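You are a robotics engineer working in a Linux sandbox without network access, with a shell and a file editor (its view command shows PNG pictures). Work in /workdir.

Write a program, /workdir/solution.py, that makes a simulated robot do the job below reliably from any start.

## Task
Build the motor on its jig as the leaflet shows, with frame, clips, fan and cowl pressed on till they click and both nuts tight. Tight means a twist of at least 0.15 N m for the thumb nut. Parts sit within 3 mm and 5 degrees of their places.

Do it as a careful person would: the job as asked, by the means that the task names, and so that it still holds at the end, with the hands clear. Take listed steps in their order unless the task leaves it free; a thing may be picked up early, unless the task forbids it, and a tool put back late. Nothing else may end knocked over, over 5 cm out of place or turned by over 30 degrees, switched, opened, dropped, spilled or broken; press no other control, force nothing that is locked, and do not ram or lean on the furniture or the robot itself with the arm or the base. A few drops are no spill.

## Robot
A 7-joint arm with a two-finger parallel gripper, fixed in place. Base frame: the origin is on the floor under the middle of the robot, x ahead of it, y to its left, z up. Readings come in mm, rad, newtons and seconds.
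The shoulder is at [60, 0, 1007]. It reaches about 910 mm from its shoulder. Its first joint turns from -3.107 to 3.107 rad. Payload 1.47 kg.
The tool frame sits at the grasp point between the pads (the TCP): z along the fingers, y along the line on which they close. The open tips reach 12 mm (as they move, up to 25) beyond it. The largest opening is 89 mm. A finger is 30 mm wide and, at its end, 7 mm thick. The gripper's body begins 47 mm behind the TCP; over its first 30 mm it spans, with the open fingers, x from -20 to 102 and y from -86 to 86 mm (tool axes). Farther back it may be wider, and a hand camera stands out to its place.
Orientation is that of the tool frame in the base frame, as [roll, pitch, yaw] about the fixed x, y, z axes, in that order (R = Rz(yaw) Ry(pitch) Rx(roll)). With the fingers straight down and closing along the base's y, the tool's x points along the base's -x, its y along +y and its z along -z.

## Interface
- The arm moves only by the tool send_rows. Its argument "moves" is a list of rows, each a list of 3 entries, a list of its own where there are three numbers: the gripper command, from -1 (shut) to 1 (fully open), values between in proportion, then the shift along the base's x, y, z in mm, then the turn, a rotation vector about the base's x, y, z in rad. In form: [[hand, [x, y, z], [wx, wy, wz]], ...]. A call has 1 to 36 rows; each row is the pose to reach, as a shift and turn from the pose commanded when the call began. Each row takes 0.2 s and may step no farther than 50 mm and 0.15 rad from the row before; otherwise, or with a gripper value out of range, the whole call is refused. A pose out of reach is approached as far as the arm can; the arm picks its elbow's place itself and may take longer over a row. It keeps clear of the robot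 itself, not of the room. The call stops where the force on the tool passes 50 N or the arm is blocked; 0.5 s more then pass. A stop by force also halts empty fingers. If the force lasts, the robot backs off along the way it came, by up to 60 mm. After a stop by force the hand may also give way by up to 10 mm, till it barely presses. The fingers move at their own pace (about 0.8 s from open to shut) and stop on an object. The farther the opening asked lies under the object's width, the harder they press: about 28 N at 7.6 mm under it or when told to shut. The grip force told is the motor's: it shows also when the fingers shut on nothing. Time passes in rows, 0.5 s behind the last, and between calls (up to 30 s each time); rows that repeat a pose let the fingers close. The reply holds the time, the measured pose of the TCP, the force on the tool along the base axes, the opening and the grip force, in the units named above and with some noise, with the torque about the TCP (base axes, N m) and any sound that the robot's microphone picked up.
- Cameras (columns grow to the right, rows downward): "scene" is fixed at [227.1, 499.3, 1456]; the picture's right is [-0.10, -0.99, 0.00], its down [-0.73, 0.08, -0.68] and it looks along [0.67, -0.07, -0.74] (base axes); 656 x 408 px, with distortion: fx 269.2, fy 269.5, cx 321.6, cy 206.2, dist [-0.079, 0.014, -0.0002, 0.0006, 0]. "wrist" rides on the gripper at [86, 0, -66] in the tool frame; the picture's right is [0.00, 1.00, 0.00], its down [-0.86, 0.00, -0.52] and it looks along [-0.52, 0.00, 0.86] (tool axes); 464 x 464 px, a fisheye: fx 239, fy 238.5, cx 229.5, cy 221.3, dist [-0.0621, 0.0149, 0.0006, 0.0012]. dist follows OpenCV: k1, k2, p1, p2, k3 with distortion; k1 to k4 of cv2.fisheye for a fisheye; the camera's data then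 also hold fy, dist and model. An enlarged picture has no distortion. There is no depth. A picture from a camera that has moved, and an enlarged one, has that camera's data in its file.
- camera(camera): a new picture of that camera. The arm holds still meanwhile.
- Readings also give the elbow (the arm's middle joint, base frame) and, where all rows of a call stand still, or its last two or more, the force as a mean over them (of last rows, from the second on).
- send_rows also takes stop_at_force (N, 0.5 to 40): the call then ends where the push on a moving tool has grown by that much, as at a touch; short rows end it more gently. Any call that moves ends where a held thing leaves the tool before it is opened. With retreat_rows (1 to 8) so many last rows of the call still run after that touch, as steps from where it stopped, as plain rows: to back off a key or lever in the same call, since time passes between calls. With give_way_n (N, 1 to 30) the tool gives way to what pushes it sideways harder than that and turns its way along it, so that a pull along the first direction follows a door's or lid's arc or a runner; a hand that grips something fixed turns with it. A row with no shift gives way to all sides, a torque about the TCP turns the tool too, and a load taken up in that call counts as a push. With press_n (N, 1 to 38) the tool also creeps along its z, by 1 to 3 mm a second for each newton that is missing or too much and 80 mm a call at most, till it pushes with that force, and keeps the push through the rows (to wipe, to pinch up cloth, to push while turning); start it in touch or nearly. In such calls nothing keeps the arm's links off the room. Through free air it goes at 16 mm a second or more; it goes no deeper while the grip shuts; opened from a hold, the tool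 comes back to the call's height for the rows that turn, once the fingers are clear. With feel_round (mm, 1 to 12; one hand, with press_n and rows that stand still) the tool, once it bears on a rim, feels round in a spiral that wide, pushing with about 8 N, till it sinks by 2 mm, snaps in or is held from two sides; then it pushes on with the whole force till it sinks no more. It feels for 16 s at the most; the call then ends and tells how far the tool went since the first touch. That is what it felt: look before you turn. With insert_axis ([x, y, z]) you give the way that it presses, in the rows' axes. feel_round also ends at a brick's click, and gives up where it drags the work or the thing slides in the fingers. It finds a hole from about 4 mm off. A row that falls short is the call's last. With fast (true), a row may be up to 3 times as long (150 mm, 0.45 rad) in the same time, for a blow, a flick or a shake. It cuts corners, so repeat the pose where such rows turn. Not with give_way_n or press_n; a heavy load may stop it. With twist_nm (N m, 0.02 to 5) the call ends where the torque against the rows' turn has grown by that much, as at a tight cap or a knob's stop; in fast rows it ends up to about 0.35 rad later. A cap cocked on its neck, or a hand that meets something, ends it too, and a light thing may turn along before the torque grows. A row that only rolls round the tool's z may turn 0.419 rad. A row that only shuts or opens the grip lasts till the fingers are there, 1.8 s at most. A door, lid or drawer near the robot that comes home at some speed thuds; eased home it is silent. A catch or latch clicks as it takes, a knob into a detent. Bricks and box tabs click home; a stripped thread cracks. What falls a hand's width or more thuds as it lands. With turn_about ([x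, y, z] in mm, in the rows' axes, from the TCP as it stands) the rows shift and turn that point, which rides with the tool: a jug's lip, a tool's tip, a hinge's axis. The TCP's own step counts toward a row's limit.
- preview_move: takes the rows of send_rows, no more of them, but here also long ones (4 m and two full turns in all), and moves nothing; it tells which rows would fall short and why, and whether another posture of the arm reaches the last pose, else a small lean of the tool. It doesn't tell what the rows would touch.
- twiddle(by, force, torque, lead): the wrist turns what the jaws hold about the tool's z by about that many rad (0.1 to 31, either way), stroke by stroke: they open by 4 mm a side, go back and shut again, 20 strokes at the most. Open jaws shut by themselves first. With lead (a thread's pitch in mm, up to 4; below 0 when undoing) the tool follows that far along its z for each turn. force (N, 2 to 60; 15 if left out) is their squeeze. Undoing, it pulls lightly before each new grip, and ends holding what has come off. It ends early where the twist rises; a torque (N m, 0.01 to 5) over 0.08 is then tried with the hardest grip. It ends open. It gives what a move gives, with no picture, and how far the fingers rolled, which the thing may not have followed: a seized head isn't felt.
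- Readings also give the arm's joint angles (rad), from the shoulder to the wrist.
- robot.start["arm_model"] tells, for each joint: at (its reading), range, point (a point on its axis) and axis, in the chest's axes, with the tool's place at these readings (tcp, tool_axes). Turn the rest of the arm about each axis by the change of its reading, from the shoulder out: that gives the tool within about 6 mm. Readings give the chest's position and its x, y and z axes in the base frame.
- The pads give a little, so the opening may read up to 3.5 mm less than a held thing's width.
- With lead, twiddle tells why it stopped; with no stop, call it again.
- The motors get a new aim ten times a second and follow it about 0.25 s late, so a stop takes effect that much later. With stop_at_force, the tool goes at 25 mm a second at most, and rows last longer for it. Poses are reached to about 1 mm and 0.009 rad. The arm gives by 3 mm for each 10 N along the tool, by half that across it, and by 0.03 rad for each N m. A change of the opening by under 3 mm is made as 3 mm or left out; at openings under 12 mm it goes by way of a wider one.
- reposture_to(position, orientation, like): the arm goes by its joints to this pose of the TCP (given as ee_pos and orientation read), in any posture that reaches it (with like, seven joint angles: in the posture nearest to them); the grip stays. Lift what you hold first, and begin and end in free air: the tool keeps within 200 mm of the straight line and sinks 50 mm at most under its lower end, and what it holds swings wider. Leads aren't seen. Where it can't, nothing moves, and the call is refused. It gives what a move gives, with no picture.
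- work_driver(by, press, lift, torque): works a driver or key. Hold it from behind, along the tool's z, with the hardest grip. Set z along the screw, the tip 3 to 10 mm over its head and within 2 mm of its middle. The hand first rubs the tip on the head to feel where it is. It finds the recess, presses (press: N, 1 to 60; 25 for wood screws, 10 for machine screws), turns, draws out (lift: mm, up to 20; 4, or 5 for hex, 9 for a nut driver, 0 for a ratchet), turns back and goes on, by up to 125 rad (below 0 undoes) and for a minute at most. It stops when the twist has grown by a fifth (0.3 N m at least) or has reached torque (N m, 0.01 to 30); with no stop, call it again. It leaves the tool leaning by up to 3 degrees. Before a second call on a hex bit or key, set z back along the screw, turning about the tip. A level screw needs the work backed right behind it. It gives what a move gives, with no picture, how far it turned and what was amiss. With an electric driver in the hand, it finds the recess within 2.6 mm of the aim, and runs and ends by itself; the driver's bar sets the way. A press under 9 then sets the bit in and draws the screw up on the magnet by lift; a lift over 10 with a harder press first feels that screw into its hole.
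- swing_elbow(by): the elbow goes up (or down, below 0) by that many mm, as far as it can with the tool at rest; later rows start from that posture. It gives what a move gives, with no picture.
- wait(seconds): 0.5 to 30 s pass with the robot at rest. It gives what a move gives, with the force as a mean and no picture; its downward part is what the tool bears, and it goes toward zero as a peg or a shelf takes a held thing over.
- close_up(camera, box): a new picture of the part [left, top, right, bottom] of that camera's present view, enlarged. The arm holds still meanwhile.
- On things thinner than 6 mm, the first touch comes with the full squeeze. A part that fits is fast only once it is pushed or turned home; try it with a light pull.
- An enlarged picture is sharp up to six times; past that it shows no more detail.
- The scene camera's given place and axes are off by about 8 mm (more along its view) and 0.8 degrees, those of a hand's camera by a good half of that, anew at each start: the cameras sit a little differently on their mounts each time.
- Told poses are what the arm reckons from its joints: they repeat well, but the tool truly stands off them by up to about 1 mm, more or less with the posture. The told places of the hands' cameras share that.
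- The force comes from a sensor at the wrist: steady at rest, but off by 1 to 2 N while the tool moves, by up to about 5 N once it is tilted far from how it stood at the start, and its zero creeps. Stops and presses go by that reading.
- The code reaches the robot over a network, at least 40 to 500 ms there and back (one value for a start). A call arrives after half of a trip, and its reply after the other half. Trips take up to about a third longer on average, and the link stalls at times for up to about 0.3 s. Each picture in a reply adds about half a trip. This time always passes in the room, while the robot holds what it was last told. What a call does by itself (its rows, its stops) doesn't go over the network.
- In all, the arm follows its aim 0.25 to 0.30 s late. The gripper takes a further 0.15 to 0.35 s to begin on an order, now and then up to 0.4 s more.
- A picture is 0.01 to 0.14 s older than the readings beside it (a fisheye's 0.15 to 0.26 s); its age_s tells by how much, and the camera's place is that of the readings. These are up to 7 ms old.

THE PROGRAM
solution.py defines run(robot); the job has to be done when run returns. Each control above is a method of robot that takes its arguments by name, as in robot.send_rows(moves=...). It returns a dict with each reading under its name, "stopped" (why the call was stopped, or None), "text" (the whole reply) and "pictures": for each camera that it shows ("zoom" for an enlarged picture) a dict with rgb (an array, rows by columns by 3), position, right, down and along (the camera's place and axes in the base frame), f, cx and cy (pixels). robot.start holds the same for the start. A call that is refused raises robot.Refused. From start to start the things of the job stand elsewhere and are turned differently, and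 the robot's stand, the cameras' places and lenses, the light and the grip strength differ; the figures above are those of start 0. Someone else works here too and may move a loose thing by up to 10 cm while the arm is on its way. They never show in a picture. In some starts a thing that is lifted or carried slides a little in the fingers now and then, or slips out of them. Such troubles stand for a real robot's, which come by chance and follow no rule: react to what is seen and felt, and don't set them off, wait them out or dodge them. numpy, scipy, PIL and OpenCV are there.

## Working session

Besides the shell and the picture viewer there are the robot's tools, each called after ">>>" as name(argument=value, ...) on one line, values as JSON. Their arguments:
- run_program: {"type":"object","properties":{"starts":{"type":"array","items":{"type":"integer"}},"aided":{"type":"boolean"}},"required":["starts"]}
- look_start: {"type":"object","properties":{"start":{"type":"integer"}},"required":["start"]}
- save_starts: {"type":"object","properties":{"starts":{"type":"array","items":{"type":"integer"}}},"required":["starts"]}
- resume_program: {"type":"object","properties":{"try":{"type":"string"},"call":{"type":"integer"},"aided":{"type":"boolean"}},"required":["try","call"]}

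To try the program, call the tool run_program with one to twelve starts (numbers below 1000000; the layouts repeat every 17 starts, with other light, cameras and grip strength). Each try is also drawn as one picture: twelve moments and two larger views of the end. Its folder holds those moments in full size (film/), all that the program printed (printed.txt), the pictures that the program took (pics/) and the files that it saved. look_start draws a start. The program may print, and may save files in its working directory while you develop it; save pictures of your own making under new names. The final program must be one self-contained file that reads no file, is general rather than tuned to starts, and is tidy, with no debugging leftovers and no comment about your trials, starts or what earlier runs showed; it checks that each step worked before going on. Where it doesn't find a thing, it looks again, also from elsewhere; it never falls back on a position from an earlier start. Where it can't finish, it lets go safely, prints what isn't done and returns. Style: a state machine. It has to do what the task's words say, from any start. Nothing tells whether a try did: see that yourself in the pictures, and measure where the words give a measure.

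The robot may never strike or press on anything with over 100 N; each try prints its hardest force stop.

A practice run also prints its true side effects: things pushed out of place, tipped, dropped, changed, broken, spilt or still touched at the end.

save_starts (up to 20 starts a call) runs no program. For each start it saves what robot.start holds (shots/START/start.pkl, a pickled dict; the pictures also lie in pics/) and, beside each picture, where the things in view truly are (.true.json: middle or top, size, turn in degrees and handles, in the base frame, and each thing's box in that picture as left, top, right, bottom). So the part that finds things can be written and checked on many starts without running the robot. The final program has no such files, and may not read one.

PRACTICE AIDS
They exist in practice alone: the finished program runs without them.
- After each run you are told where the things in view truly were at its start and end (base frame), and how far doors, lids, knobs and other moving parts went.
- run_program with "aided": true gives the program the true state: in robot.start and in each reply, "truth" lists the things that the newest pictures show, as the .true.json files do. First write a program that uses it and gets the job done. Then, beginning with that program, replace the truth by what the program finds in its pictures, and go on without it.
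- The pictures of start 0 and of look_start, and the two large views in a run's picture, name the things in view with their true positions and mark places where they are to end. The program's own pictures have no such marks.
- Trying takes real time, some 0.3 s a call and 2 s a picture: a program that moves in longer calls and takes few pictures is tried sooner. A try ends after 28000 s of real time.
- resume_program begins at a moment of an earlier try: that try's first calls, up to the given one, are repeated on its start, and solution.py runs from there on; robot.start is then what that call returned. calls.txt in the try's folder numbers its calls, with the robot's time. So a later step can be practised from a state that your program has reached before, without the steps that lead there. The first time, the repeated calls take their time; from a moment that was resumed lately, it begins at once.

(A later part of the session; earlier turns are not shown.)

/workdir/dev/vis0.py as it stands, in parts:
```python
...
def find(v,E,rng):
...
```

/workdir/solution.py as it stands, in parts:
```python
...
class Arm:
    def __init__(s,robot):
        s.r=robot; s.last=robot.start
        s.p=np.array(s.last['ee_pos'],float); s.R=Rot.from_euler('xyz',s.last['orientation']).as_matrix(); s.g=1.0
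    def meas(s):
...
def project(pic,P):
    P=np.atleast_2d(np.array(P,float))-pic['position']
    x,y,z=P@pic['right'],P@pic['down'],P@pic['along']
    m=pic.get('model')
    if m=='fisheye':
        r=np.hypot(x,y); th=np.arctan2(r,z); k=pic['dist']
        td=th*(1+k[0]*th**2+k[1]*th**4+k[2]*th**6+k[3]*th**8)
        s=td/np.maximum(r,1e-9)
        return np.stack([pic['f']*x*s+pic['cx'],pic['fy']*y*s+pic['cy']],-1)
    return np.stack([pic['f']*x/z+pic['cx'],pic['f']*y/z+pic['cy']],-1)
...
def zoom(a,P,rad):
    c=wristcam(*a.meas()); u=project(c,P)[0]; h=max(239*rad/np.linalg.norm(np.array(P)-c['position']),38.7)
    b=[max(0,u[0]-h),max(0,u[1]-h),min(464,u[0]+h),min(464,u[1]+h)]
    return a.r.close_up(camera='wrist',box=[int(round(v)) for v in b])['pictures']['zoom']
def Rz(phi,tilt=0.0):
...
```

```bash
cd /workdir
mkdir -p src; cat > src/a_geom.py <<'EOF'
"""Builds the leaflet's small motor on its jig.

The hand camera is calibrated on the jig, the bench is searched for the parts, and a state machine
takes each part through find, pick, carry, fit and check. Parts are located by fitting their edges
to close-ups. Lengths are in mm and angles in rad; poses are 4 x 4 matrices in the base frame.
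"""
from dataclasses import dataclass, field

import cv2
import numpy as np
from scipy.optimize import least_squares
from scipy.spatial.transform import Rotation

PI = np.pi
DEG = PI / 180


class Trouble(Exception):
    """Something did not go as it should; the message says what."""


# ------------------------------------------------------------------------------------------ poses

def pose(position=(0, 0, 0), yaw=0.0, lean=(0, 0, 0)):
    """The pose at a position, turned by the rotation vector lean and then by yaw about the vertical."""
    out = np.eye(4)
    out[:3, :3] = (Rotation.from_rotvec([0, 0, yaw]) * Rotation.from_rotvec(lean)).as_matrix()
    out[:3, 3] = position
    return out


def shift(x=0.0, y=0.0, z=0.0):
    return pose((x, y, z))


def inverse(frame):
    return np.linalg.inv(frame)


def carry(frame, points):
    """Points of a frame, in the frame that it is given in."""
    return np.asarray(points, float) @ frame[:3, :3].T + frame[:3, 3]


def turn_of(matrix):
    return Rotation.from_matrix(matrix[:3, :3]).as_rotvec()


def yaw_of(frame):
    return np.arctan2(frame[1, 0], frame[0, 0])


def tilt_of(frame):
    return np.arccos(np.clip(frame[2, 2], -1, 1))


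def wrap(angle, period=2 * PI):
    return (angle + period / 2) % period - period / 2


def heading(angle):
    return np.array([np.cos(angle), np.sin(angle), 0.0])


def gap(first, second):
    """The level distance between two poses."""
    return np.linalg.norm(first[:2, 3] - second[:2, 3])


def upright(frame):
    return pose(frame[:3, 3], yaw_of(frame))


FINGERS_DOWN = np.diag([1.0, -1.0, -1.0, 1.0])


def tool_pose(position, yaw, tilt=0.0):
    """The tool with its camera's side towards yaw; with tilt the fingers point that way as well."""
    return pose(position, yaw, (0, -tilt, 0)) @ FINGERS_DOWN


EOF
cat > src/b_shapes.py <<'EOF'
# ----------------------------------------------------------------------------------------- shapes
# An outline is a function that gives the signed distance from it, below zero inside.

def disc(radius, x0=0.0, y0=0.0):
    return lambda x, y: np.hypot(x - x0, y - y0) - radius


def box(length, width, x0=0.0, y0=0.0):
    return lambda x, y: np.maximum(abs(x - x0) - length / 2, abs(y - y0) - width / 2)


def wedge(half_angle):
    """A sector about the y axis."""
    return lambda x, y: abs(x) * np.cos(half_angle) - y * np.sin(half_angle)


def mirrored(outline):
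    return lambda x, y: outline(abs(x), abs(y))


def joined(*outlines):
    return lambda x, y: np.min([outline(x, y) for outline in outlines], axis=0)


def common(*outlines):
    return lambda x, y: np.max([outline(x, y) for outline in outlines], axis=0)


def without(outline, *holes):
    return lambda x, y: np.maximum(outline(x, y), -joined(*holes)(x, y))


def ring(outer, inner):
    return without(disc(outer), disc(inner))


STUD = 43.0                     # from the motor's axis to each stud
FLANK = np.arcsin(18 / STUD)    # slant of a flange's flat sides


def flange(x, y):
    """The lozenge of the end shields and the brush plate."""
    x, y = abs(x), abs(y)
    along = x * np.cos(FLANK) - y * np.sin(FLANK)
    flat = x * np.sin(FLANK) + y * np.cos(FLANK) - 29
    end = np.where(along > STUD * np.cos(FLANK), np.hypot(x - STUD, y) - 11, flat)
    return np.where(along < 0, np.hypot(x, y) - 29, end)


def normals(outline, points, step=0.01):
    x, y = points.T
    slope = np.c_[outline(x + step, y) - outline(x - step, y), outline(x, y + step) - outline(x, y - step)]
    return slope / np.maximum(np.linalg.norm(slope, axis=1, keepdims=True), 1e-9)


class Prism:
    """An outline drawn out from foot to top. Its top rim and its sides may show as clean edges."""

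    def __init__(self, outline, foot, top, rim=True, sides=False, reach=60):
        self.outline, self.foot, self.top, self.shows_rim, self.shows_sides = outline, foot, top, rim, sides
        self.loops = []
        if rim or sides:
            grid = np.arange(-reach, reach, 0.2)
            inside = (outline(*np.meshgrid(grid, grid)) < 0).astype(np.uint8)
            for contour in cv2.findContours(inside, cv2.RETR_LIST, cv2.CHAIN_APPROX_NONE)[0]:
                points = grid[contour[:, 0]]
                for _ in range(2):
                    points = points - normals(outline, points) * outline(*points.T)[:, None]
                self.loops.append((points, normals(outline, points)))

    def rim(self):
        """Points and directions along the top rim, away from corners."""
        edges = [np.zeros((0, 6))]
        for points, normal in self.loops if self.shows_rim else ():
            smooth = (np.roll(normal, 5, 0) * np.roll(normal, -5, 0)).sum(1) > 0.6
            keep = np.flatnonzero(smooth)[::int(np.clip(len(points) / 60, 3, 12))]
            level = np.zeros(len(keep))
            edges.append(np.c_[points[keep], level + self.top, -normal[keep, 1], normal[keep, 0], level])
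        return np.vstack(edges)

    def silhouette(self, eye):
        """Points and directions along the upright edges that bound it as seen from eye."""
        edges = [np.zeros((0, 6))]
        heights = np.arange(self.foot + 1.2, self.top - 1, 1.5)
        for points, normal in self.loops if self.shows_sides else ():
            sight = points - eye[:2]
            facing = (normal * sight).sum(1) < 0
            for index in np.flatnonzero(facing != np.roll(facing, 1)):
                edges.append(np.array([[*points[index], z, 0, 0, 1] for z in heights]).reshape(-1, 6))
        return np.vstack(edges)


class Shape:
    """A thing's prisms. The one with index face is its most telling top face, and paint is that face's colour.

    It looks the same after a turn by period (0 for a round thing).
    """

    def __init__(self, name, prisms, paint=None, period=0.0, face=0):
        self.name, self.prisms, self.paint, self.period = name, prisms, paint, period
        self.face = prisms[face]
        self.height = max(prism.top for prism in prisms)
        self.rims = np.vstack([prism.rim() for prism in prisms])
        self.radius = max([np.linalg.norm(points, axis=1).max() for p in prisms for points, _ in p.loops] or [0])

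    def holds(self, points, margin=0.0):
        """Which of the points (in its own frame) lie inside it, grown by the margin."""
        inside = np.zeros(points.shape[:-1], bool)
        for prism in self.prisms:
            level = (points[..., 2] > prism.foot - margin) & (points[..., 2] < prism.top + margin)
            inside[level] |= prism.outline(points[level][:, 0], points[level][:, 1]) < margin
        return inside

    def edges(self, eye):
        return np.vstack([self.rims] + [prism.silhouette(eye) for prism in self.prisms])

    def spots(self, low, high):
        """Points on the plane of its face whose distance from the face's outline lies between low and high."""
        grid = np.linspace(-1, 1, 48) * (self.radius + max(high, 0))
        x, y = (axis.ravel() for axis in np.meshgrid(grid, grid))
        distance = self.face.outline(x, y)
        keep = (distance > low) & (distance < high)
        return np.c_[x[keep], y[keep], np.full(keep.sum(), self.face.top)]


@dataclass
class Paint:
    """A colour: the logarithms of red and of blue over green, and the range of brightness beside the bench's."""
    red: float
    blue: float
    spread: float
    darkest: float = 0.0
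    lightest: float = 9.0


METAL = Paint(0.0, 0.0, 0.10, darkest=0.7)
BLACK = Paint(0.04, 0.0, 0.12, lightest=0.85)
BLUE = Paint(-0.5, 0.5, 0.3)
ORANGE = Paint(0.65, -0.6, 0.25)
BRASS = Paint(0.35, -0.95, 0.3)
BROWN = Paint(0.48, -0.2, 0.2)
RED = Paint(0.9, -0.1, 0.35)

STUD_HOLES = mirrored(disc(3.5, STUD))
LUGS = joined(disc(29), mirrored(disc(10, STUD)), box(2 * STUD, 16))

JIG = Shape("jig", [
    Prism(box(155.4, 103.6), -33, -24, reach=85),
    Prism(joined(ring(25.9, 9), mirrored(disc(7.8, STUD))), -24, 0),
    Prism(mirrored(disc(3, 33.7, 21.2)), -24, 10, rim=False)], BLACK, PI)
DRIVE_SHIELD = Shape("drive end shield", [
    Prism(without(flange, disc(6.5)), 0, 7.5, rim=False),
    Prism(without(flange, disc(13.2)), 7.5, 9.8, rim=False),
    Prism(flange, 9.7, 9.8),
    Prism(ring(24.1, 14.15), 9.8, 13.9),
    Prism(mirrored(disc(3, STUD)), 9.8, 24, rim=False)], METAL, PI, face=2)
FAN_SHIELD = Shape("fan end shield", [
    Prism(without(flange, disc(6.5), STUD_HOLES), 0, 11.9),
    Prism(ring(25.7, 23.6), 11.9, 15.7)], METAL, PI)
BEARING = Shape("bearing", [
    Prism(ring(10.7, 7.41), 7.9, 8),
    Prism(ring(13, 5.2), 0, 7.9, rim=False, sides=True)], RED)
FRAME = Shape("frame", [
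    Prism(without(LUGS, disc(24.95)), 52, 59.6),
    Prism(ring(29, 25), 0, 52, rim=False, sides=True),
    Prism(without(LUGS, disc(25), mirrored(disc(3.35, STUD))), 0, 7.8),
    Prism(mirrored(disc(3, STUD)), 59.6, 110, rim=False, sides=True)], BLUE, PI)
MAGNET = Shape("magnet", [
    Prism(common(ring(24.4, 18.7), wedge(54.6 * DEG)), 0, 54, sides=True)], BLACK, 2 * PI)
ARMATURE = Shape("armature", [
    Prism(disc(17.5), 40, 78, sides=True),
    Prism(disc(14), 78, 86, rim=False),
    Prism(disc(10), 86, 106.5, sides=True),
    Prism(disc(6.5), 106.5, 114, rim=False, sides=True),
    Prism(disc(4.9), 114, 127, rim=False, sides=True),
    Prism(disc(3.9), 127, 146, rim=False, sides=True),
    Prism(disc(5), 0, 40, rim=False)], ORANGE, face=2)
BRUSH_PLATE = Shape("brush plate", [
    Prism(without(flange, disc(11), STUD_HOLES), 0, 6),
    Prism(mirrored(without(box(14, 14.6, 0, 20.3), box(10.8, 16, 0, 18))), 6, 11, rim=False)], BROWN, PI)
BRUSH = Shape("brush", [Prism(box(9.9, 14.9), 0, 13.7, sides=True)], BLACK, PI)
CLIP = Shape("clip", [
    Prism(box(18.9, 12.9), 14.6, 16.8),
    Prism(mirrored(box(2.1, 12.9, 8.4)), 0, 14.6, rim=False, sides=True)], ORANGE, PI)
SLEEVE = Shape("sleeve", [Prism(ring(7.47, 4.24), 0, 20)], METAL)
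NUT = Shape("thumb nut", [
    Prism(ring(10.75, 3.33), 14, 15),
    Prism(ring(11.4, 3.33), 0, 14, rim=False)], BRASS)
FAN = Shape("fan", [
    Prism(ring(22.46, 20.89), 0, 13.9),
    Prism(ring(8, 4.13), 0, 14.9)], METAL)
COWL = Shape("cowl", [
    Prism(ring(28.8, 26.14), 0, 24),
    Prism(disc(26), 22, 23.9, rim=False)], BLACK)


def tip_reach(width):
    """How far the finger tips stand beyond the TCP at an opening; the fingers swing on 55 mm links."""
    return np.sqrt(55 ** 2 - (width / 2 - 9) ** 2) - 29.8


def fingers(width):
    """The fingers as a shape in the tool's frame, a little oversize."""
    tip = tip_reach(width)
    return Shape("fingers", [
        Prism(mirrored(box(32, 10, 0, width / 2 + 4)), tip - 32, tip + 1, rim=False),
        Prism(mirrored(box(36, 30, 0, width / 2 + 13)), -47, tip - 32, rim=False),
        Prism(box(44, 110), -150, -45, rim=False)])


@dataclass
class Thing:
    """A shape somewhere, and how well the pictures bear that out (0 to 1)."""
    shape: Shape
    pose: np.ndarray
    score: float = 1.0

    @property
    def middle(self):
        """The middle of its face."""
        rim = self.shape.face.rim()
        return carry(self.pose, (rim[:, :3].min(0) + rim[:, :3].max(0)) / 2)

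    def holds(self, points, margin=0.0):
        return self.shape.holds(carry(inverse(self.pose), points), margin)


EOF
cat > src/c_vision.py <<'EOF'
# ----------------------------------------------------------------------------------------- vision

class View:
    """A picture of the hand camera, with the camera's pose corrected by the calibration."""

    def __init__(self, picture, tool, width):
        self.picture, self.tool, self.width = picture, tool, width
        self.image = cv2.GaussianBlur(picture["rgb"].astype(np.float32), (0, 0), 0.7)
        axes = np.array([picture["right"], picture["down"], picture["along"]]).T
        self.told = pose(picture["position"], lean=turn_of(axes))
        self.camera = self.told

    def correct(self, mount, bias):
        self.camera = shift(*-bias) @ self.told @ mount
        return self

    @property
    def eye(self):
        return self.camera[:3, 3]

    def project(self, points):
        return lens(self.picture, (points - self.eye) @ self.camera[:3, :3])

    def inside(self, pixels, border=3):
        size = np.array(self.image.shape[1::-1])
        return ((pixels > border) & (pixels < size - 1 - border)).all(-1)

    def sample(self, pixels):
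        """The colours at a table of pixels."""
        grid = pixels.astype(np.float32)
        return cv2.remap(self.image, grid[..., 0], grid[..., 1], cv2.INTER_CUBIC, borderMode=cv2.BORDER_REPLICATE)

    def visible(self, points, screens):
        """Which points are in the picture and hidden neither by the fingers nor by the things in screens."""
        towards = self.eye - points
        towards /= np.linalg.norm(towards, axis=1, keepdims=True)
        steps = np.r_[np.arange(0.8, 12, 0.8), np.arange(12, 100, 2.0)]
        rays = points[:, None] + steps[:, None] * towards[:, None]
        free = self.inside(self.project(points))
        for screen in [Thing(fingers(self.width), self.tool), *screens]:
            free[free] &= ~screen.holds(rays[free], -0.15).any(1)
        return free

    def edges_of(self, thing, screens=()):
        """The thing's edge points, in its own frame, that should show."""
        edges = thing.shape.edges(carry(inverse(thing.pose), self.eye))
        return edges[self.visible(carry(thing.pose, edges[:, :3]), [thing, *screens])]

    def scale(self, point):
        """Pixels per mm at a point."""
        return self.picture["f"] / ((point - self.eye) @ self.camera[:3, 2])

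    def trace(self, frame, edges, reach):
        """Looks across each edge point for the picture's edge: its pixel, the direction across, and if one is there."""
        points = carry(frame, edges[:, :3])
        pixels = self.project(points)
        along = self.project(points + 0.1 * edges[:, 3:] @ frame[:3, :3].T) - pixels
        along /= np.maximum(np.linalg.norm(along, axis=1, keepdims=True), 1e-9)
        across = np.c_[along[:, 1], -along[:, 0]]
        steps = np.arange(-reach - 1, reach + 1.01, 0.5)
        line = pixels[:, None] + steps[:, None] * across[:, None]
        profile = np.mean([self.sample(line + side * along[:, None]) for side in (-2, -1, 0, 1, 2)], axis=0)
        slope = np.linalg.norm(profile[:, 2:] - profile[:, :-2], axis=2)
        before, here, after, steps = slope[:, :-2], slope[:, 1:-1], slope[:, 2:], steps[2:-2]
        merit = ((here >= before) & (here >= after)) * np.sqrt(here) * np.exp(-0.5 * (steps / (0.8 * reach)) ** 2)
        pick = np.arange(len(edges)), merit.argmax(1)
        bend = np.minimum(before[pick] - 2 * here[pick] + after[pick], -1e-6)
        offset = steps[pick[1]] + np.clip(0.25 * (before[pick] - after[pick]) / bend, -0.5, 0.5)
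        return pixels + offset[:, None] * across, across, (merit[pick] > 0) & (here[pick] > 2.5)

    def misfit(self, frame, edges, trace):
        """How many pixels each traced edge lies from where the frame puts it."""
        pixels, across, found = trace
        return ((self.project(carry(frame, edges[:, :3])) - pixels) * across).sum(1)[found]

    def colour(self, points, screens=()):
        """The median colour at those of the points that show, or None."""
        points = points[self.visible(points, screens)] if len(points) else points
        return np.median(self.sample(self.project(points)[None])[0], axis=0) if len(points) > 3 else None


def lens(picture, points):
    """The pixels of points given in the camera's own axes."""
    flat, depth = points[..., :2], points[..., 2:]
    if picture.get("model") == "fisheye":
        radius = np.maximum(np.linalg.norm(flat, axis=-1, keepdims=True), 1e-9)
        angle = np.arctan2(radius, depth)
        flat = flat / radius * angle * np.polyval([*picture["dist"][::-1], 1], angle ** 2)
    else:
        flat = flat / np.maximum(depth, 1e-3)
    return flat * [picture["f"], picture.get("fy", picture["f"])] + [picture["cx"], picture["cy"]]


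class Plan:
    """A picture redrawn on a square of a plane (the frame's x and y), as a map of edge directions."""

    def __init__(self, view, frame, half, cell):
        self.view, self.frame, self.cell = view, frame, cell
        self.count = int(half / cell)
        grid = np.arange(-self.count, self.count + 1) * cell
        x, y = np.meshgrid(grid, grid)
        pixels = view.project(carry(frame, np.stack([x, y, 0 * x], -1)))
        fineness = view.scale(frame[:3, 3]) * cell
        image = cv2.GaussianBlur(view.image, (0, 0), max(0.5 * fineness, 0.3))
        image = cv2.remap(image, *pixels.astype(np.float32).transpose(2, 0, 1), cv2.INTER_LINEAR,
                          borderMode=cv2.BORDER_REPLICATE)
        self.known = view.inside(pixels)
        image = np.log(cv2.GaussianBlur(image, (0, 0), 0.7) + 25)
        dx, dy = cv2.Scharr(image, -1, 1, 0) / 32, cv2.Scharr(image, -1, 0, 1) / 32
        xx, yy, xy = (dx * dx).sum(2), (dy * dy).sum(2), (dx * dy).sum(2)
        floor = 0.02 ** 2 + 4 * np.median((xx + yy)[self.known]) if self.known.any() else 1.0
        weight = (self.known / (xx + yy + floor)).astype(np.float32)
        self.directions = [(xx - yy) * weight, 2 * xy * weight]

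    def search(self, shape, level, yaws, count=1, within=np.inf):
        """The places where the shape's rims match best, with the shape's foot at that level over the plane."""
        eye = carry(inverse(self.frame), self.view.eye)
        grow = eye[2] / (eye[2] - level - shape.face.top)
        rims = shape.rims[abs(shape.rims[:, 2] - shape.face.top) < 2.5]
        size = int(shape.radius * grow / self.cell) + 2
        best, best_yaw = np.full(self.known.shape, -1.0), np.zeros(self.known.shape)
        for yaw in yaws:
            turn = pose(yaw=yaw)[:2, :2]
            column, row = (np.round(rims[:, :2] @ turn.T * grow / self.cell).astype(int) + size).T
            double = 2 * (np.arctan2(rims[:, 4], rims[:, 3]) + yaw + PI / 2)
            match = 0
            for direction, weight in zip(self.directions, (np.cos(double), np.sin(double))):
                kernel = np.zeros((2 * size + 1,) * 2, np.float32)
                np.add.at(kernel, (row, column), weight / len(rims))
                match = match + cv2.filter2D(direction, -1, kernel, borderType=cv2.BORDER_CONSTANT)
            best_yaw[match > best] = yaw
            best = np.maximum(best, match)
        rows, columns = np.indices(best.shape)
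        best[np.hypot(rows - self.count, columns - self.count) * self.cell > within] = -1
        things = []
        for _ in range(count):
            row, column = np.unravel_index(best.argmax(), best.shape)
            spot = eye[:2] + ((np.array([column, row]) - self.count) * self.cell - eye[:2]) / grow
            things.append(Thing(shape, self.frame @ pose((*spot, level), best_yaw[row, column]), best[row, column]))
            best[np.hypot(rows - row, columns - column) * self.cell < max(8.0, 0.4 * shape.radius)] = -1
        return things


def yaws_of(shape, cell, span=None):
    """Turns to try for a shape on a map with such cells: all, or those within span of zero."""
    if not shape.period:
        return [0.0]
    span = shape.period / 2 if span is None else min(span, shape.period / 2)
    count = int(np.ceil(span * shape.radius / (2.0 * cell)))
    return np.linspace(-span, span, 2 * count + 1)


def fit(views, thing, slack, screens=(), reach=1.5):
    """The thing moved onto its edges in the views. slack is the doubt about its pose along and about its own axes.

    The score is the share of its rims that the pictures show in their places.
    """
    shape, start = thing.shape, thing.pose @ shift(z=thing.shape.face.top)
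    slack = np.array(slack, float)
    if not shape.period:
        slack[5] = 1e-5

    def moved(change):
        return start @ pose(change[:3] * slack[:3], lean=change[3:] * slack[3:]) @ shift(z=-shape.face.top)

    change = np.zeros(6)
    reach_px = max(3.0, reach * views[0].scale(start[:3, 3]))
    for pixels in (reach_px, (reach_px + 3) / 2.5, 2.5, 2.0):
        now = Thing(shape, moved(change))
        edges = [view.edges_of(now, screens) for view in views]
        if min(map(len, edges)) < 8:
            return Thing(shape, now.pose, 0.0)
        traces = [view.trace(now.pose, points, pixels) for view, points in zip(views, edges)]

        def errors(guess):
            misfits = np.concatenate([v.misfit(moved(guess), e, t) for v, e, t in zip(views, edges, traces)])
            softened = np.sign(misfits) * np.sqrt(np.log1p((misfits / (pixels / 4)) ** 2))
            return np.r_[softened * 0.5, guess]

        change = least_squares(errors, change, method="lm", max_nfev=70, x_scale=1.0, diff_step=None).x
    result = moved(change)
    support = []
    for view, points in zip(views, edges):
        rims = points[points[:, 5] == 0]
        if len(rims):
            near = abs(view.misfit(result, rims, view.trace(result, rims, 3.0)))
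            support.append((near < max(0.8, 0.15 * view.scale(start[:3, 3]))).sum() / len(rims))
    return Thing(shape, result, float(np.mean(support)) if support else 0.0)


RESTING = (5, 5, 1.0, 0.005, 0.005, 0.2)    # doubt about a thing that rests at a known height
FREE = (5, 5, 5, 0.2, 0.2, 0.2)             # doubt about a thing that may be anywhere near


class Palette:
    """Judges colours against the jig's neutral grey and the bench's own colour."""

    def __init__(self, grey, bench):
        self.white, self.bench = grey / grey[1], bench

    def tint(self, colour):
        red, green, blue = np.log(np.maximum(colour, 0) / self.white + 2)
        return np.array([red - green, blue - green])

    def likeness(self, colour, paint):
        if colour is None:
            return 0.0
        light = colour.mean() / self.bench.mean()
        off_light = max(np.log(max(paint.darkest, 1e-3) / light), np.log(light / paint.lightest), 0) / 0.15
        off_tint = np.linalg.norm(self.tint(colour) - [paint.red, paint.blue]) / paint.spread
        return float(np.exp(-0.25 * (off_tint ** 2 + off_light ** 2) ** 2))

    def is_bench(self, colour):
        return colour is not None and np.linalg.norm(self.tint(colour) - self.tint(self.bench)) < 0.1

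    def match(self, view, thing, screens=()):
        """How well the colour of the thing's face agrees with its paint, 0 to 1."""
        spots = carry(thing.pose, thing.shape.spots(-99, -0.55))
        return self.likeness(view.colour(spots, [thing, *screens]), thing.shape.paint)


EOF
cat > src/d_hand.py <<'EOF'
# ----------------------------------------------------------------------------------------- motion

WIDEST = 89.0


def bearing_of(position):
    """The direction of a position from the shoulder."""
    return np.arctan2(position[1], position[0] - 60)


def wrist_turn(tool):
    """About how far the wrist is turned from its middle, where the camera faces away from the shoulder."""
    return wrap(yaw_of(tool) - bearing_of(tool[:3, 3]))


def path(start, end, stride, swing):
    """Poses from start to end in a straight line; the wrist turns the way that keeps it off its stops."""
    first = bearing_of(start[:3, 3]) + wrist_turn(start)
    turn = bearing_of(end[:3, 3]) + wrist_turn(end) - first
    level = pose(yaw=-first) @ start
    lean = turn_of(pose(yaw=-first - turn) @ end @ inverse(level))
    line = end[:3, 3] - start[:3, 3]
    count = int(np.ceil(max(np.linalg.norm(line) / stride, (abs(turn) + np.linalg.norm(lean)) / swing, 1e-6)))
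    poses = []
    for share in np.arange(1, count + 1) / count:
        step = pose(yaw=first + share * turn, lean=share * lean) @ level
        step[:3, 3] = start[:3, 3] + share * line
        poses.append(step)
    return poses


class Hand:
    """The tool: where it is told to be (aim), where it is (pose), what it feels, hears and sees."""

    def __init__(self, robot):
        self.robot, self.command, self.sounds = robot, 1.0, []
        self.read(robot.start)
        self.aim = self.pose.copy()
        self.lens = robot.start["pictures"]["wrist"]
        self.on_tool = inverse(self.pose) @ View(self.lens, self.pose, self.width).told
        self.mount, self.bias = np.eye(4), np.zeros(3)

    def read(self, reply):
        self.reply = reply
        self.pose = pose(reply["ee_pos"], lean=Rotation.from_euler("xyz", reply["orientation"]).as_rotvec())
        self.force = np.array(reply["wrist_force"])
        self.width = reply["opening"]
        self.sounds += [line for line in reply["text"].splitlines() if line.startswith(("sound", "heard"))]
        return reply

    @property
    def position(self):
        return self.pose[:3, 3]

    def rows(self, poses):
        return [[self.command, (step[:3, 3] - self.aim[:3, 3]).tolist(), turn_of(step @ inverse(self.aim)).tolist()]
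                for step in poses]

    def run(self, poses, **limits):
        """Sends poses as rows. True if the arm ran through them all."""
        while poses:
            count = 1
            while count < min(len(poses), 36) and np.linalg.norm(turn_of(poses[count] @ inverse(self.aim))) < 2.8:
                count += 1
            batch, poses = poses[:count], poses[count:]
            reply = self.read(self.robot.send_rows(moves=self.rows(batch), **limits))
            if reply["stopped"] or "out of reach" in reply["text"]:
                self.aim = self.pose.copy()
                return False
            self.aim = batch[-1].copy()
        return True

    def move(self, *targets, width=None, stride=45.0, swing=0.14, rest=0, **limits):
        """Goes through the targets in straight lines and rests for some rows. True if it got there."""
        if width is not None:
            self.command = float(np.clip(2 * width / WIDEST - 1, -1, 1))
        poses = [self.aim]
        for target in targets:
            poses += path(poses[-1], target, stride, swing)
        return self.run(poses[1:] + [poses[-1]] * rest, **limits)

    def grip(self, width):
        self.move(width=width, rest=2)

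    def can_reach(self, *targets):
        poses = [self.aim]
        for target in targets:
            poses += path(poses[-1], target, 400, 1.0)
        return "would fall short" not in self.robot.preview_move(moves=self.rows(poses[1:]))

    def straighten(self, target):
        """Goes to the target with the elbow up and the wrist off its stops."""
        bearing = bearing_of(target[:3, 3])
        self.read(self.robot.reposture_to(
            position=target[:3, 3].tolist(), orientation=Rotation.from_matrix(target[:3, :3]).as_euler("xyz").tolist(),
            like=[bearing, 0.0, 0.0, 1.8, 0.0, 1.3, -wrist_turn(target)]))
        self.aim = self.pose.copy() if self.reply["stopped"] else target.copy()

    def eye_at(self, position, yaw, tilt=0.0):
        """The tool's pose that puts the camera at a position."""
        tool = tool_pose((0, 0, 0), yaw, tilt)
        return shift(*(position - carry(tool, self.on_tool[:3, 3]))) @ tool

    def seen(self, picture):
        view = View(picture, self.pose.copy(), self.width).correct(self.mount, self.bias)
        view.reading = self.pose.copy()
        view.tool[:3, 3] = view.told[:3, 3] - self.bias - self.pose[:3, :3] @ self.on_tool[:3, 3]
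        return view

    def look_wide(self):
        return self.seen(self.robot.camera(camera="wrist")["pictures"]["wrist"])

    def look(self, points, margin=0.0):
        """A close-up that takes in the points, with a margin around them."""
        local = carry(inverse(self.pose @ self.on_tool @ self.mount), np.atleast_2d(points))
        pixels = lens(self.lens, local)
        extra = margin * self.lens["f"] / np.linalg.norm(local, axis=1, keepdims=True)
        low, high = (pixels - extra).min(0), (pixels + extra).max(0)
        size = np.array(self.lens["rgb"].shape[1::-1])
        half = np.clip((high - low).max() / 2, size.min() / 12, size.min() / 3)
        middle = np.clip((low + high) / 2, half, size - half)
        corners = [int(round(value)) for value in (*(middle - half), *(middle + half))]
        return self.seen(self.robot.close_up(camera="wrist", box=corners)["pictures"]["zoom"])


EOF
cat > src/e_job.py <<'EOF'
class Job:
    def __init__(self, robot):
        self.hand = Hand(robot)

    def find_jig(self):
        """Looks around ahead of the robot for the jig, at any height that a bench may have."""
        hand = self.hand
        high = max(hand.position[2], 1080.0)
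        hand.move(shift(z=high - hand.position[2]) @ hand.aim, width=WIDEST)
        for bearing in np.array([0, 30, -30, 60, -60]) * DEG:
            lookout = tool_pose([60, 0, high] + 430 * heading(bearing), bearing)
            hand.straighten(lookout)
            hand.move(rest=2)
            view = hand.look_wide()
            guesses = []
            for drop in 250 * 1.05 ** np.arange(17):
                plan = Plan(view, pose(view.eye - [0, 0, drop]), 1.2 * drop, 2.5)
                for guess in plan.search(JIG, 24, yaws_of(JIG, 2.5), count=2):
                    guesses.append(guess)
            guesses.sort(key=lambda guess: -guess.score)
            fits = [fit([view], guess, (5, 5, 15, 0.003, 0.003, 0.1), reach=4) for guess in guesses[:6]]
            for guess in sorted(fits, key=lambda guess: -guess.score)[:2]:
                if guess.score > 0.5:
                    eye = guess.pose[:3, 3] + [0, 0, 300]
                    hand.move(hand.eye_at(eye, bearing_of(eye)), rest=2)
                    near = hand.look(guess.pose[:3, 3], 130)
                    jig = self.jig_in(near, guess, 25)
                    if jig.score > 0.6:
                        self.jig = jig
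                        return
        raise Trouble("the jig is nowhere to be seen")

    def jig_in(self, view, guess, doubt):
        """The jig as one view shows it, within doubt of the guess."""
        finds = []
        for rise in np.arange(-doubt // 8, doubt // 8 + 1) * 8.0:
            plan = Plan(view, upright(guess.pose) @ shift(z=rise - 24), 100 + doubt, 1.5)
            finds += plan.search(JIG, 24, yaws_of(JIG, 1.5, 5 * DEG), within=doubt + 10)
        return fit([view], max(finds, key=lambda find: find.score), (5, 5, 8, 0.01, 0.01, 0.1), reach=3)

    def calibrate(self):
        """Views the jig from all round to learn how the camera sits on the hand, and touches it for the height."""
        hand, centre = self.hand, self.jig.pose[:3, 3]
        views, edges, traces = [], [], []
        for turn, slant, distance in ((110, 25, 240), (40, 40, 230), (-30, 10, 250), (-110, 35, 230), (-60, 42, 200),
                                      (10, 20, 200)):
            yaw = bearing_of(centre) + turn * DEG
            eye = centre + distance * (np.sin(slant * DEG) * heading(yaw) + [0, 0, np.cos(slant * DEG)])
            self.travel(hand.eye_at(eye, yaw), rest=4)
            view = hand.look(carry(self.jig.pose, JIG.rims[:, :3]), 8)
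            jig = self.jig_in(view, self.jig, 8)
            if jig.score > 0.5:
                views.append(view)
                edges.append(view.edges_of(jig))
                traces.append(view.trace(jig.pose, edges[-1], 2.5))
        if len(views) < 4:
            raise Trouble("the jig does not show clearly enough to calibrate the camera")
        self.solve_mount(views, edges, traces)
        hand.move(shift(z=60) @ hand.aim)

    def solve_mount(self, views, edges, traces):
        hand = self.hand
        terms = np.vstack([np.c_[view.reading[:3, :3], np.eye(3)[:, :2]] for view in views])
        offsets = np.concatenate([view.told[:3, 3] - view.reading[:3, 3] for view in views])
        solved = np.linalg.lstsq(terms, offsets, rcond=None)[0]
        hand.on_tool[:3, 3], hand.bias = solved[:3], np.r_[solved[3:], 0]

        def unpack(x):
            turn = pose(lean=turn_of(hand.on_tool))
            mount = inverse(turn) @ pose((x[0], x[1], 0), lean=x[2:5] / 200) @ turn
            return mount, upright(self.jig.pose) @ pose(x[5:8], x[8] / 100)

        def errors(x):
            mount, jig = unpack(x)
            return np.concatenate([view.correct(mount, hand.bias).misfit(jig, points, trace)
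                                   for view, points, trace in zip(views, edges, traces)])

        x = least_squares(errors, np.zeros(9), loss="soft_l1").x
        x = least_squares(errors, x, loss="cauchy", f_scale=0.5).x
        hand.mount, self.jig.pose = unpack(x)
        self.calviews = views
        print('cal', x.round(2), np.median(abs(errors(x))), hand.bias, hand.on_tool[:3, 3], self.jig.pose[:3, 3], yaw_of(self.jig.pose) / DEG)

    def travel(self, target, **kw):
        hand = self.hand
        top = max(hand.aim[2, 3], target[2, 3], self.jig.pose[2, 3] + 175)
        hand.move(shift(z=top - hand.aim[2, 3]) @ hand.aim, shift(z=top - target[2, 3]) @ target, target, **kw)


EOF
cat > dev/build.sh <<'EOF'
#!/bin/bash
cd /workdir
cat src/[a-z]_*.py > dev/main.py
if [ -n "$1" ]; then cat dev/main.py dev/$1 > solution.py; else cp dev/main.py solution.py; fi
python3 -m py_compile solution.py
EOF
chmod +x dev/build.sh
cat > dev/t_survey.py <<'EOF'
import pickle, time
def run(robot):
    np.set_printoptions(precision=2,suppress=True,linewidth=150)
    t=time.time()
    job=Job(robot); hand=job.hand
    job.find_jig(); print('jig',job.jig.pose[:3,3],yaw_of(job.jig.pose)/DEG,job.jig.score,time.time()-t)
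    job.calibrate(); print(time.time()-t)
    J=job.jig.pose
    job.travel(tool_pose(J[:3,3]+[0,0,45]+17*heading(0.4+PI/2)*0,0.4),width=30)
    hand.move(tool_pose(J[:3,3]+[0,0,10],0.4),stride=3,stop_at_force=3)
    dz=hand.position[2]-tip_reach(hand.width)-J[2,3]
    print('touch',hand.position,hand.width,dz)
    turn=pose(lean=turn_of(hand.on_tool))
    hand.mount=inverse(turn)@shift(z=-dz)@turn@hand.mount
    job.jig.pose=shift(z=dz)@J; J=job.jig.pose
    if J[0,0]<0: J=J@pose(yaw=PI)
    views=[]
    hand.move(shift(z=200)@hand.aim,width=WIDEST)
    for u,v in ((-330,-90),(-110,-90),(110,-90),(330,-90),(300,70),(100,70),(-100,70),(-300,70)):
        c=carry(J,(u,v,-33)); b=bearing_of(c)
        eye=c+[0,0,370]+60*heading(b)
        tilt=0
        while True:
            T=hand.eye_at(eye,b,tilt)
            if hand.can_reach(T): break
            eye=eye-15*heading(b); tilt+=3*DEG
        hand.move(T,rest=2)
        vw=hand.look(c,150); views.append((c,vw)); print(u,v,round(tilt/DEG),round(vw.scale(c),2))
    print(time.time()-t)
    pickle.dump(dict(J=J,mount=hand.mount,bias=hand.bias,cal=[(v.picture,v.tool,v.width) for v in job.calviews],views=[(c,v.picture,v.tool,v.width) for c,v in views]),open('survey.pkl','wb'))
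EOF
dev/build.sh t_survey.py; cd dev; time python3 -c "import main"
```

```text
real	0m0.748s
user	0m0.678s
sys	0m0.176s
```

>>> run_program(starts=[2])

```text
start 2: the program ran to its end; ended at 88 s after 52 calls; force stops 0; side effects: none; picture: runs/008_start2/film.png
truly, at the start (base frame, mm): drive end shield middle [341.0, 290.0, 752.0], turned -25.0 degrees; small ball bearing middle [765.0, 197.0, 762.0], turned -45.0 degrees; small ball bearing middle [804.0, 158.0, 762.0], turned -45.0 degrees; curved magnet middle [272.0, 496.0, 767.0], turned -17.0 degrees; curved magnet middle [321.0, 425.0, 767.0], turned 131.0 degrees; small armature middle [400.0, 520.0, 821.0], turned -45.0 degrees; brush plate middle [861.0, 101.0, 764.0], turned -45.0 degrees; small carbon brush middle [696.0, 106.0, 747.0], turned -69.0 degrees; spacer sleeve middle [652.0, 132.0, 750.0], turned -15.0 degrees; small carbon brush middle [604.0, 13.0, 747.0], turned -55.0 degrees; spacer sleeve middle [666.0, -86.0, 750.0], turned -35.0 degrees; fan end shield middle [459.0, 370.0, 748.0], turned -43.0 degrees; motor frame middle [599.0, 382.0, 795.0], turned -29.0 degrees; brush clip middle [629.0, 80.0, 748.0], turned -54.0 degrees; thumb nut middle [690.0, 23.0, 747.0], turned -58.0 degrees; brush clip middle [588.0, 95.0, 748.0], turned -49.0 degrees
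truly, at the end (base frame, mm): drive end shield middle [341.0, 290.0, 752.0], turned -25.0 degrees; small ball bearing middle [765.0, 197.0, 762.0], turned -45.0 degrees; small ball bearing middle [804.0, 158.0, 762.0], turned -45.0 degrees; curved magnet middle [272.0, 496.0, 767.0], turned -17.0 degrees; curved magnet middle [321.0, 425.0, 767.0], turned 131.0 degrees; small armature middle [400.0, 520.0, 821.0], turned -45.0 degrees; brush plate middle [861.0, 101.0, 764.0], turned -45.0 degrees; small carbon brush middle [696.0, 106.0, 747.0], turned -69.0 degrees; spacer sleeve middle [652.0, 132.0, 750.0], turned -15.0 degrees; small carbon brush middle [604.0, 13.0, 747.0], turned -55.0 degrees; spacer sleeve middle [666.0, -86.0, 750.0], turned -35.0 degrees; fan end shield middle [459.0, 370.0, 748.0], turned -43.0 degrees; motor frame middle [599.0, 382.0, 795.0], turned -29.0 degrees; brush clip middle [629.0, 80.0, 748.0], turned -54.0 degrees; thumb nut middle [690.0, 23.0, 747.0], turned -58.0 degrees; brush clip middle [588.0, 95.0, 748.0], turned -49.0 degrees
jig [592.81 255.71 772.75] -44.60180547955993 0.8189300411522634 19.584418296813965
cal [ 0.4  -1.26 -1.58 -0.56  1.02  1.36  0.07  1.87 -0.7 ] 2.2882876141494846 [-0.64  0.1   0.  ] [ 86.48  -0.06 -66.98] [593.83 254.8  774.62] -45.00023508865354
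29.483766555786133
touch [594.2 254.9 798.8] 29.5 -0.7166558163908121
-330 -90 0 1.12
-110 -90 0 1.13
110 -90 0 1.13
330 -90 3 1.13
300 70 12 1.14
100 70 3 1.13
-100 70 0 1.13
-300 70 0 1.13
41.55823802947998
```

>>> run_program(starts=[0,7,11,12])

```text
start 0: the program ran to its end; ended at 87 s after 53 calls; force stops 0; side effects: none; picture: runs/009_start0/film.png
truly, at the start (base frame, mm): drive end shield middle [334.0, 317.0, 752.0], turned -24.0 degrees; small ball bearing middle [765.0, 197.0, 762.0], turned -45.0 degrees; small ball bearing middle [804.0, 159.0, 762.0], turned -43.0 degrees; curved magnet middle [297.0, 513.0, 767.0], turned -61.0 degrees; curved magnet middle [380.0, 438.0, 767.0], turned 177.0 degrees; small armature middle [400.0, 520.0, 821.0], turned -45.0 degrees; brush plate middle [861.0, 101.0, 764.0], turned -45.0 degrees; small carbon brush middle [577.0, 80.0, 747.0], turned -69.0 degrees; spacer sleeve middle [763.0, -39.0, 750.0], turned -66.0 degrees; small carbon brush middle [595.0, 8.0, 747.0], turned -24.0 degrees; spacer sleeve middle [747.0, -102.0, 750.0], turned -66.0 degrees; fan end shield middle [433.0, 361.0, 748.0], turned -45.0 degrees; motor frame middle [506.0, 427.0, 795.0], turned -19.0 degrees; brush clip middle [508.0, 115.0, 748.0], turned -36.0 degrees; thumb nut middle [695.0, -2.0, 747.0], turned -30.0 degrees; brush clip middle [644.0, 37.0, 748.0], turned -32.0 degrees
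truly, at the end (base frame, mm): drive end shield middle [334.0, 317.0, 752.0], turned -24.0 degrees; small ball bearing middle [765.0, 197.0, 762.0], turned -45.0 degrees; small ball bearing middle [804.0, 159.0, 762.0], turned -43.0 degrees; curved magnet middle [297.0, 513.0, 767.0], turned -61.0 degrees; curved magnet middle [380.0, 438.0, 767.0], turned 177.0 degrees; small armature middle [400.0, 520.0, 821.0], turned -45.0 degrees; brush plate middle [861.0, 101.0, 764.0], turned -45.0 degrees; small carbon brush middle [577.0, 80.0, 747.0], turned -69.0 degrees; spacer sleeve middle [763.0, -39.0, 750.0], turned -66.0 degrees; small carbon brush middle [595.0, 8.0, 747.0], turned -24.0 degrees; spacer sleeve middle [747.0, -102.0, 750.0], turned -66.0 degrees; fan end shield middle [433.0, 361.0, 748.0], turned -45.0 degrees; motor frame middle [506.0, 427.0, 795.0], turned -19.0 degrees; brush clip middle [508.0, 115.0, 748.0], turned -36.0 degrees; thumb nut middle [695.0, -2.0, 747.0], turned -30.0 degrees; brush clip middle [644.0, 37.0, 748.0], turned -32.0 degrees
jig [588.12 254.71 774.38] -45.097106849015525 0.845679012345679 35.03270173072815
cal [ 4.67  2.58 -0.3   0.12 -0.3   4.11  4.11  0.39  0.18] 8.503763111169585 [-0.09 -0.68  0.  ] [ 86.46   0.08 -66.66] [593.93 254.7  774.77] -44.99229316365338
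45.538453102111816
touch [594.2 254.5 799.2] 29.7 -0.4588865748905846
-330 -90 0 1.14
-110 -90 0 1.14
110 -90 0 1.14
330 -90 3 1.14
300 70 15 1.17
100 70 3 1.13
-100 70 0 1.14
-300 70 0 1.14
59.61892104148865

start 7: the program ran to its end; ended at 88 s after 53 calls; force stops 0; side effects: none; picture: runs/009_start7/film.png
truly, at the start (base frame, mm): drive end shield middle [391.0, 266.0, 752.0], turned -33.0 degrees; small ball bearing middle [765.0, 197.0, 762.0], turned -45.0 degrees; small ball bearing middle [804.0, 158.0, 762.0], turned -45.0 degrees; curved magnet middle [257.0, 388.0, 767.0], turned -16.0 degrees; curved magnet middle [352.0, 459.0, 767.0], turned 134.0 degrees; small armature middle [400.0, 520.0, 821.0], turned -45.0 degrees; brush plate middle [861.0, 101.0, 764.0], turned -45.0 degrees; small carbon brush middle [502.0, 149.0, 747.0], turned -84.0 degrees; spacer sleeve middle [650.0, -18.0, 750.0], turned -62.0 degrees; small carbon brush middle [571.0, 46.0, 747.0], turned -47.0 degrees; spacer sleeve middle [666.0, -88.0, 750.0], turned -40.0 degrees; fan end shield middle [419.0, 380.0, 748.0], turned -32.0 degrees; motor frame middle [507.0, 448.0, 795.0], turned -29.0 degrees; brush clip middle [612.0, 105.0, 748.0], turned -7.0 degrees; thumb nut middle [707.0, 21.0, 747.0], turned -52.0 degrees; brush clip middle [658.0, 34.0, 748.0], turned -26.0 degrees
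truly, at the end (base frame, mm): drive end shield middle [391.0, 266.0, 752.0], turned -33.0 degrees; small ball bearing middle [765.0, 197.0, 762.0], turned -45.0 degrees; small ball bearing middle [804.0, 158.0, 762.0], turned -45.0 degrees; curved magnet middle [257.0, 388.0, 767.0], turned -16.0 degrees; curved magnet middle [352.0, 459.0, 767.0], turned 134.0 degrees; small armature middle [400.0, 520.0, 821.0], turned -45.0 degrees; brush plate middle [861.0, 101.0, 764.0], turned -45.0 degrees; small carbon brush middle [502.0, 149.0, 747.0], turned -84.0 degrees; spacer sleeve middle [650.0, -18.0, 750.0], turned -62.0 degrees; small carbon brush middle [571.0, 46.0, 747.0], turned -47.0 degrees; spacer sleeve middle [666.0, -88.0, 750.0], turned -40.0 degrees; fan end shield middle [419.0, 380.0, 748.0], turned -32.0 degrees; motor frame middle [507.0, 448.0, 795.0], turned -29.0 degrees; brush clip middle [612.0, 105.0, 748.0], turned -7.0 degrees; thumb nut middle [707.0, 21.0, 747.0], turned -52.0 degrees; brush clip middle [658.0, 34.0, 748.0], turned -26.0 degrees
jig [594.01 251.46 768.2 ] -44.569615699089134 0.9711934156378601 35.19149994850159
cal [ 1.83 -2.45  0.17  0.44  1.52 -2.8   3.07  0.79 -0.69] 6.422620274383714 [ 0.9  -0.25  0.  ] [ 86.5   -0.01 -66.96] [594.17 255.62 768.98] -44.96489207457434
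46.095558404922485
touch [594.5 256.1 800.1] 30.0 6.245290121429093
-330 -90 0 1.14
-110 -90 0 1.13
110 -90 0 1.14
330 -90 3 1.15
300 70 15 1.17
100 70 3 1.15
-100 70 0 1.14
-300 70 0 1.15
60.757075548172

start 11: the program ran to its end; ended at 90 s after 52 calls; force stops 0; side effects: none; picture: runs/009_start11/film.png
truly, at the start (base frame, mm): drive end shield middle [439.0, 206.0, 752.0], turned -45.0 degrees; small ball bearing middle [765.0, 197.0, 762.0], turned -45.0 degrees; small ball bearing middle [804.0, 158.0, 762.0], turned -45.0 degrees; curved magnet middle [290.0, 370.0, 767.0], turned -42.0 degrees; curved magnet middle [300.0, 306.0, 767.0], turned 115.0 degrees; small armature middle [400.0, 520.0, 821.0], turned -45.0 degrees; brush plate middle [861.0, 101.0, 764.0], turned -45.0 degrees; small carbon brush middle [532.0, 170.0, 747.0], turned -38.0 degrees; spacer sleeve middle [645.0, -34.0, 750.0], turned -65.0 degrees; small carbon brush middle [596.0, 23.0, 747.0], turned -70.0 degrees; spacer sleeve middle [674.0, -72.0, 750.0], turned -54.0 degrees; fan end shield middle [418.0, 392.0, 748.0], turned -73.0 degrees; motor frame middle [568.0, 410.0, 795.0], turned -24.0 degrees; brush clip middle [704.0, 105.0, 748.0], turned -56.0 degrees; thumb nut middle [697.0, 31.0, 747.0], turned -61.0 degrees; brush clip middle [663.0, 5.0, 748.0], turned -36.0 degrees
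truly, at the end (base frame, mm): drive end shield middle [439.0, 206.0, 752.0], turned -45.0 degrees; small ball bearing middle [765.0, 197.0, 762.0], turned -45.0 degrees; small ball bearing middle [804.0, 158.0, 762.0], turned -45.0 degrees; curved magnet middle [290.0, 370.0, 767.0], turned -42.0 degrees; curved magnet middle [300.0, 306.0, 767.0], turned 115.0 degrees; small armature middle [400.0, 520.0, 821.0], turned -45.0 degrees; brush plate middle [861.0, 101.0, 764.0], turned -45.0 degrees; small carbon brush middle [532.0, 170.0, 747.0], turned -38.0 degrees; spacer sleeve middle [645.0, -34.0, 750.0], turned -65.0 degrees; small carbon brush middle [596.0, 23.0, 747.0], turned -70.0 degrees; spacer sleeve middle [674.0, -72.0, 750.0], turned -54.0 degrees; fan end shield middle [418.0, 392.0, 748.0], turned -73.0 degrees; motor frame middle [568.0, 410.0, 795.0], turned -24.0 degrees; brush clip middle [704.0, 105.0, 748.0], turned -56.0 degrees; thumb nut middle [697.0, 31.0, 747.0], turned -61.0 degrees; brush clip middle [663.0, 5.0, 748.0], turned -36.0 degrees
jig [595.73 255.57 768.54] -44.59552893957976 0.7839506172839507 35.28656816482544
cal [-2.37 -3.2  -1.33  0.08  0.78 -1.06 -2.09  0.5  -0.76] 3.5897120967173857 [-0.    0.88  0.  ] [ 86.46   0.1  -66.89] [593.5  254.82 769.04] -45.03315968334974
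46.30298113822937
touch [594.3 254.6 799.1] 30.4 5.2062526594336305
-330 -90 0 1.13
-110 -90 0 1.13
110 -90 0 1.13
330 -90 3 1.14
300 70 12 1.14
100 70 3 1.13
-100 70 0 1.13
-300 70 0 1.13
60.68795204162598

start 12: the program ran to its end; ended at 90 s after 52 calls; force stops 0; side effects: none; picture: runs/009_start12/film.png
truly, at the start (base frame, mm): drive end shield middle [397.0, 244.0, 752.0], turned -33.0 degrees; small ball bearing middle [765.0, 197.0, 762.0], turned -45.0 degrees; small ball bearing middle [804.0, 158.0, 762.0], turned -45.0 degrees; curved magnet middle [224.0, 370.0, 767.0], turned -29.0 degrees; curved magnet middle [399.0, 338.0, 767.0], turned 134.0 degrees; small armature middle [400.0, 520.0, 821.0], turned -45.0 degrees; brush plate middle [861.0, 101.0, 764.0], turned -45.0 degrees; small carbon brush middle [559.0, 51.0, 747.0], turned -16.0 degrees; spacer sleeve middle [586.0, -6.0, 750.0], turned -52.0 degrees; small carbon brush middle [598.0, 67.0, 747.0], turned -10.0 degrees; spacer sleeve middle [671.0, -52.0, 750.0], turned -80.0 degrees; fan end shield middle [463.0, 401.0, 748.0], turned -31.0 degrees; motor frame middle [541.0, 468.0, 795.0], turned -48.0 degrees; brush clip middle [685.0, 90.0, 748.0], turned -78.0 degrees; thumb nut middle [683.0, 5.0, 747.0], turned -46.0 degrees; brush clip middle [594.0, 141.0, 748.0], turned -46.0 degrees
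truly, at the end (base frame, mm): drive end shield middle [397.0, 244.0, 752.0], turned -33.0 degrees; small ball bearing middle [765.0, 197.0, 762.0], turned -45.0 degrees; small ball bearing middle [804.0, 158.0, 762.0], turned -45.0 degrees; curved magnet middle [224.0, 370.0, 767.0], turned -29.0 degrees; curved magnet middle [399.0, 338.0, 767.0], turned 134.0 degrees; small armature middle [400.0, 520.0, 821.0], turned -45.0 degrees; brush plate middle [861.0, 101.0, 764.0], turned -45.0 degrees; small carbon brush middle [559.0, 51.0, 747.0], turned -16.0 degrees; spacer sleeve middle [586.0, -6.0, 750.0], turned -52.0 degrees; small carbon brush middle [598.0, 67.0, 747.0], turned -10.0 degrees; spacer sleeve middle [671.0, -52.0, 750.0], turned -80.0 degrees; fan end shield middle [463.0, 401.0, 748.0], turned -31.0 degrees; motor frame middle [541.0, 468.0, 795.0], turned -48.0 degrees; brush clip middle [685.0, 90.0, 748.0], turned -78.0 degrees; thumb nut middle [683.0, 5.0, 747.0], turned -46.0 degrees; brush clip middle [594.0, 141.0, 748.0], turned -46.0 degrees
jig [591.7  254.86 769.22] -44.81795599245442 0.8641975308641975 35.16957378387451
cal [ 0.46  1.89  0.28  0.97  0.61  1.44  1.72  0.31 -0.21] 3.2947152086740177 [ 0.29 -0.81  0.  ] [ 86.4    0.09 -66.81] [593.94 255.07 769.53] -44.935496764533106
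46.08074355125427
touch [594.2 255.4 800.2] 29.9 5.791799981581221
-330 -90 0 1.14
-110 -90 0 1.14
110 -90 0 1.14
330 -90 3 1.15
300 70 12 1.17
100 70 3 1.14
-100 70 0 1.14
-300 70 0 1.14
60.73963809013367
```

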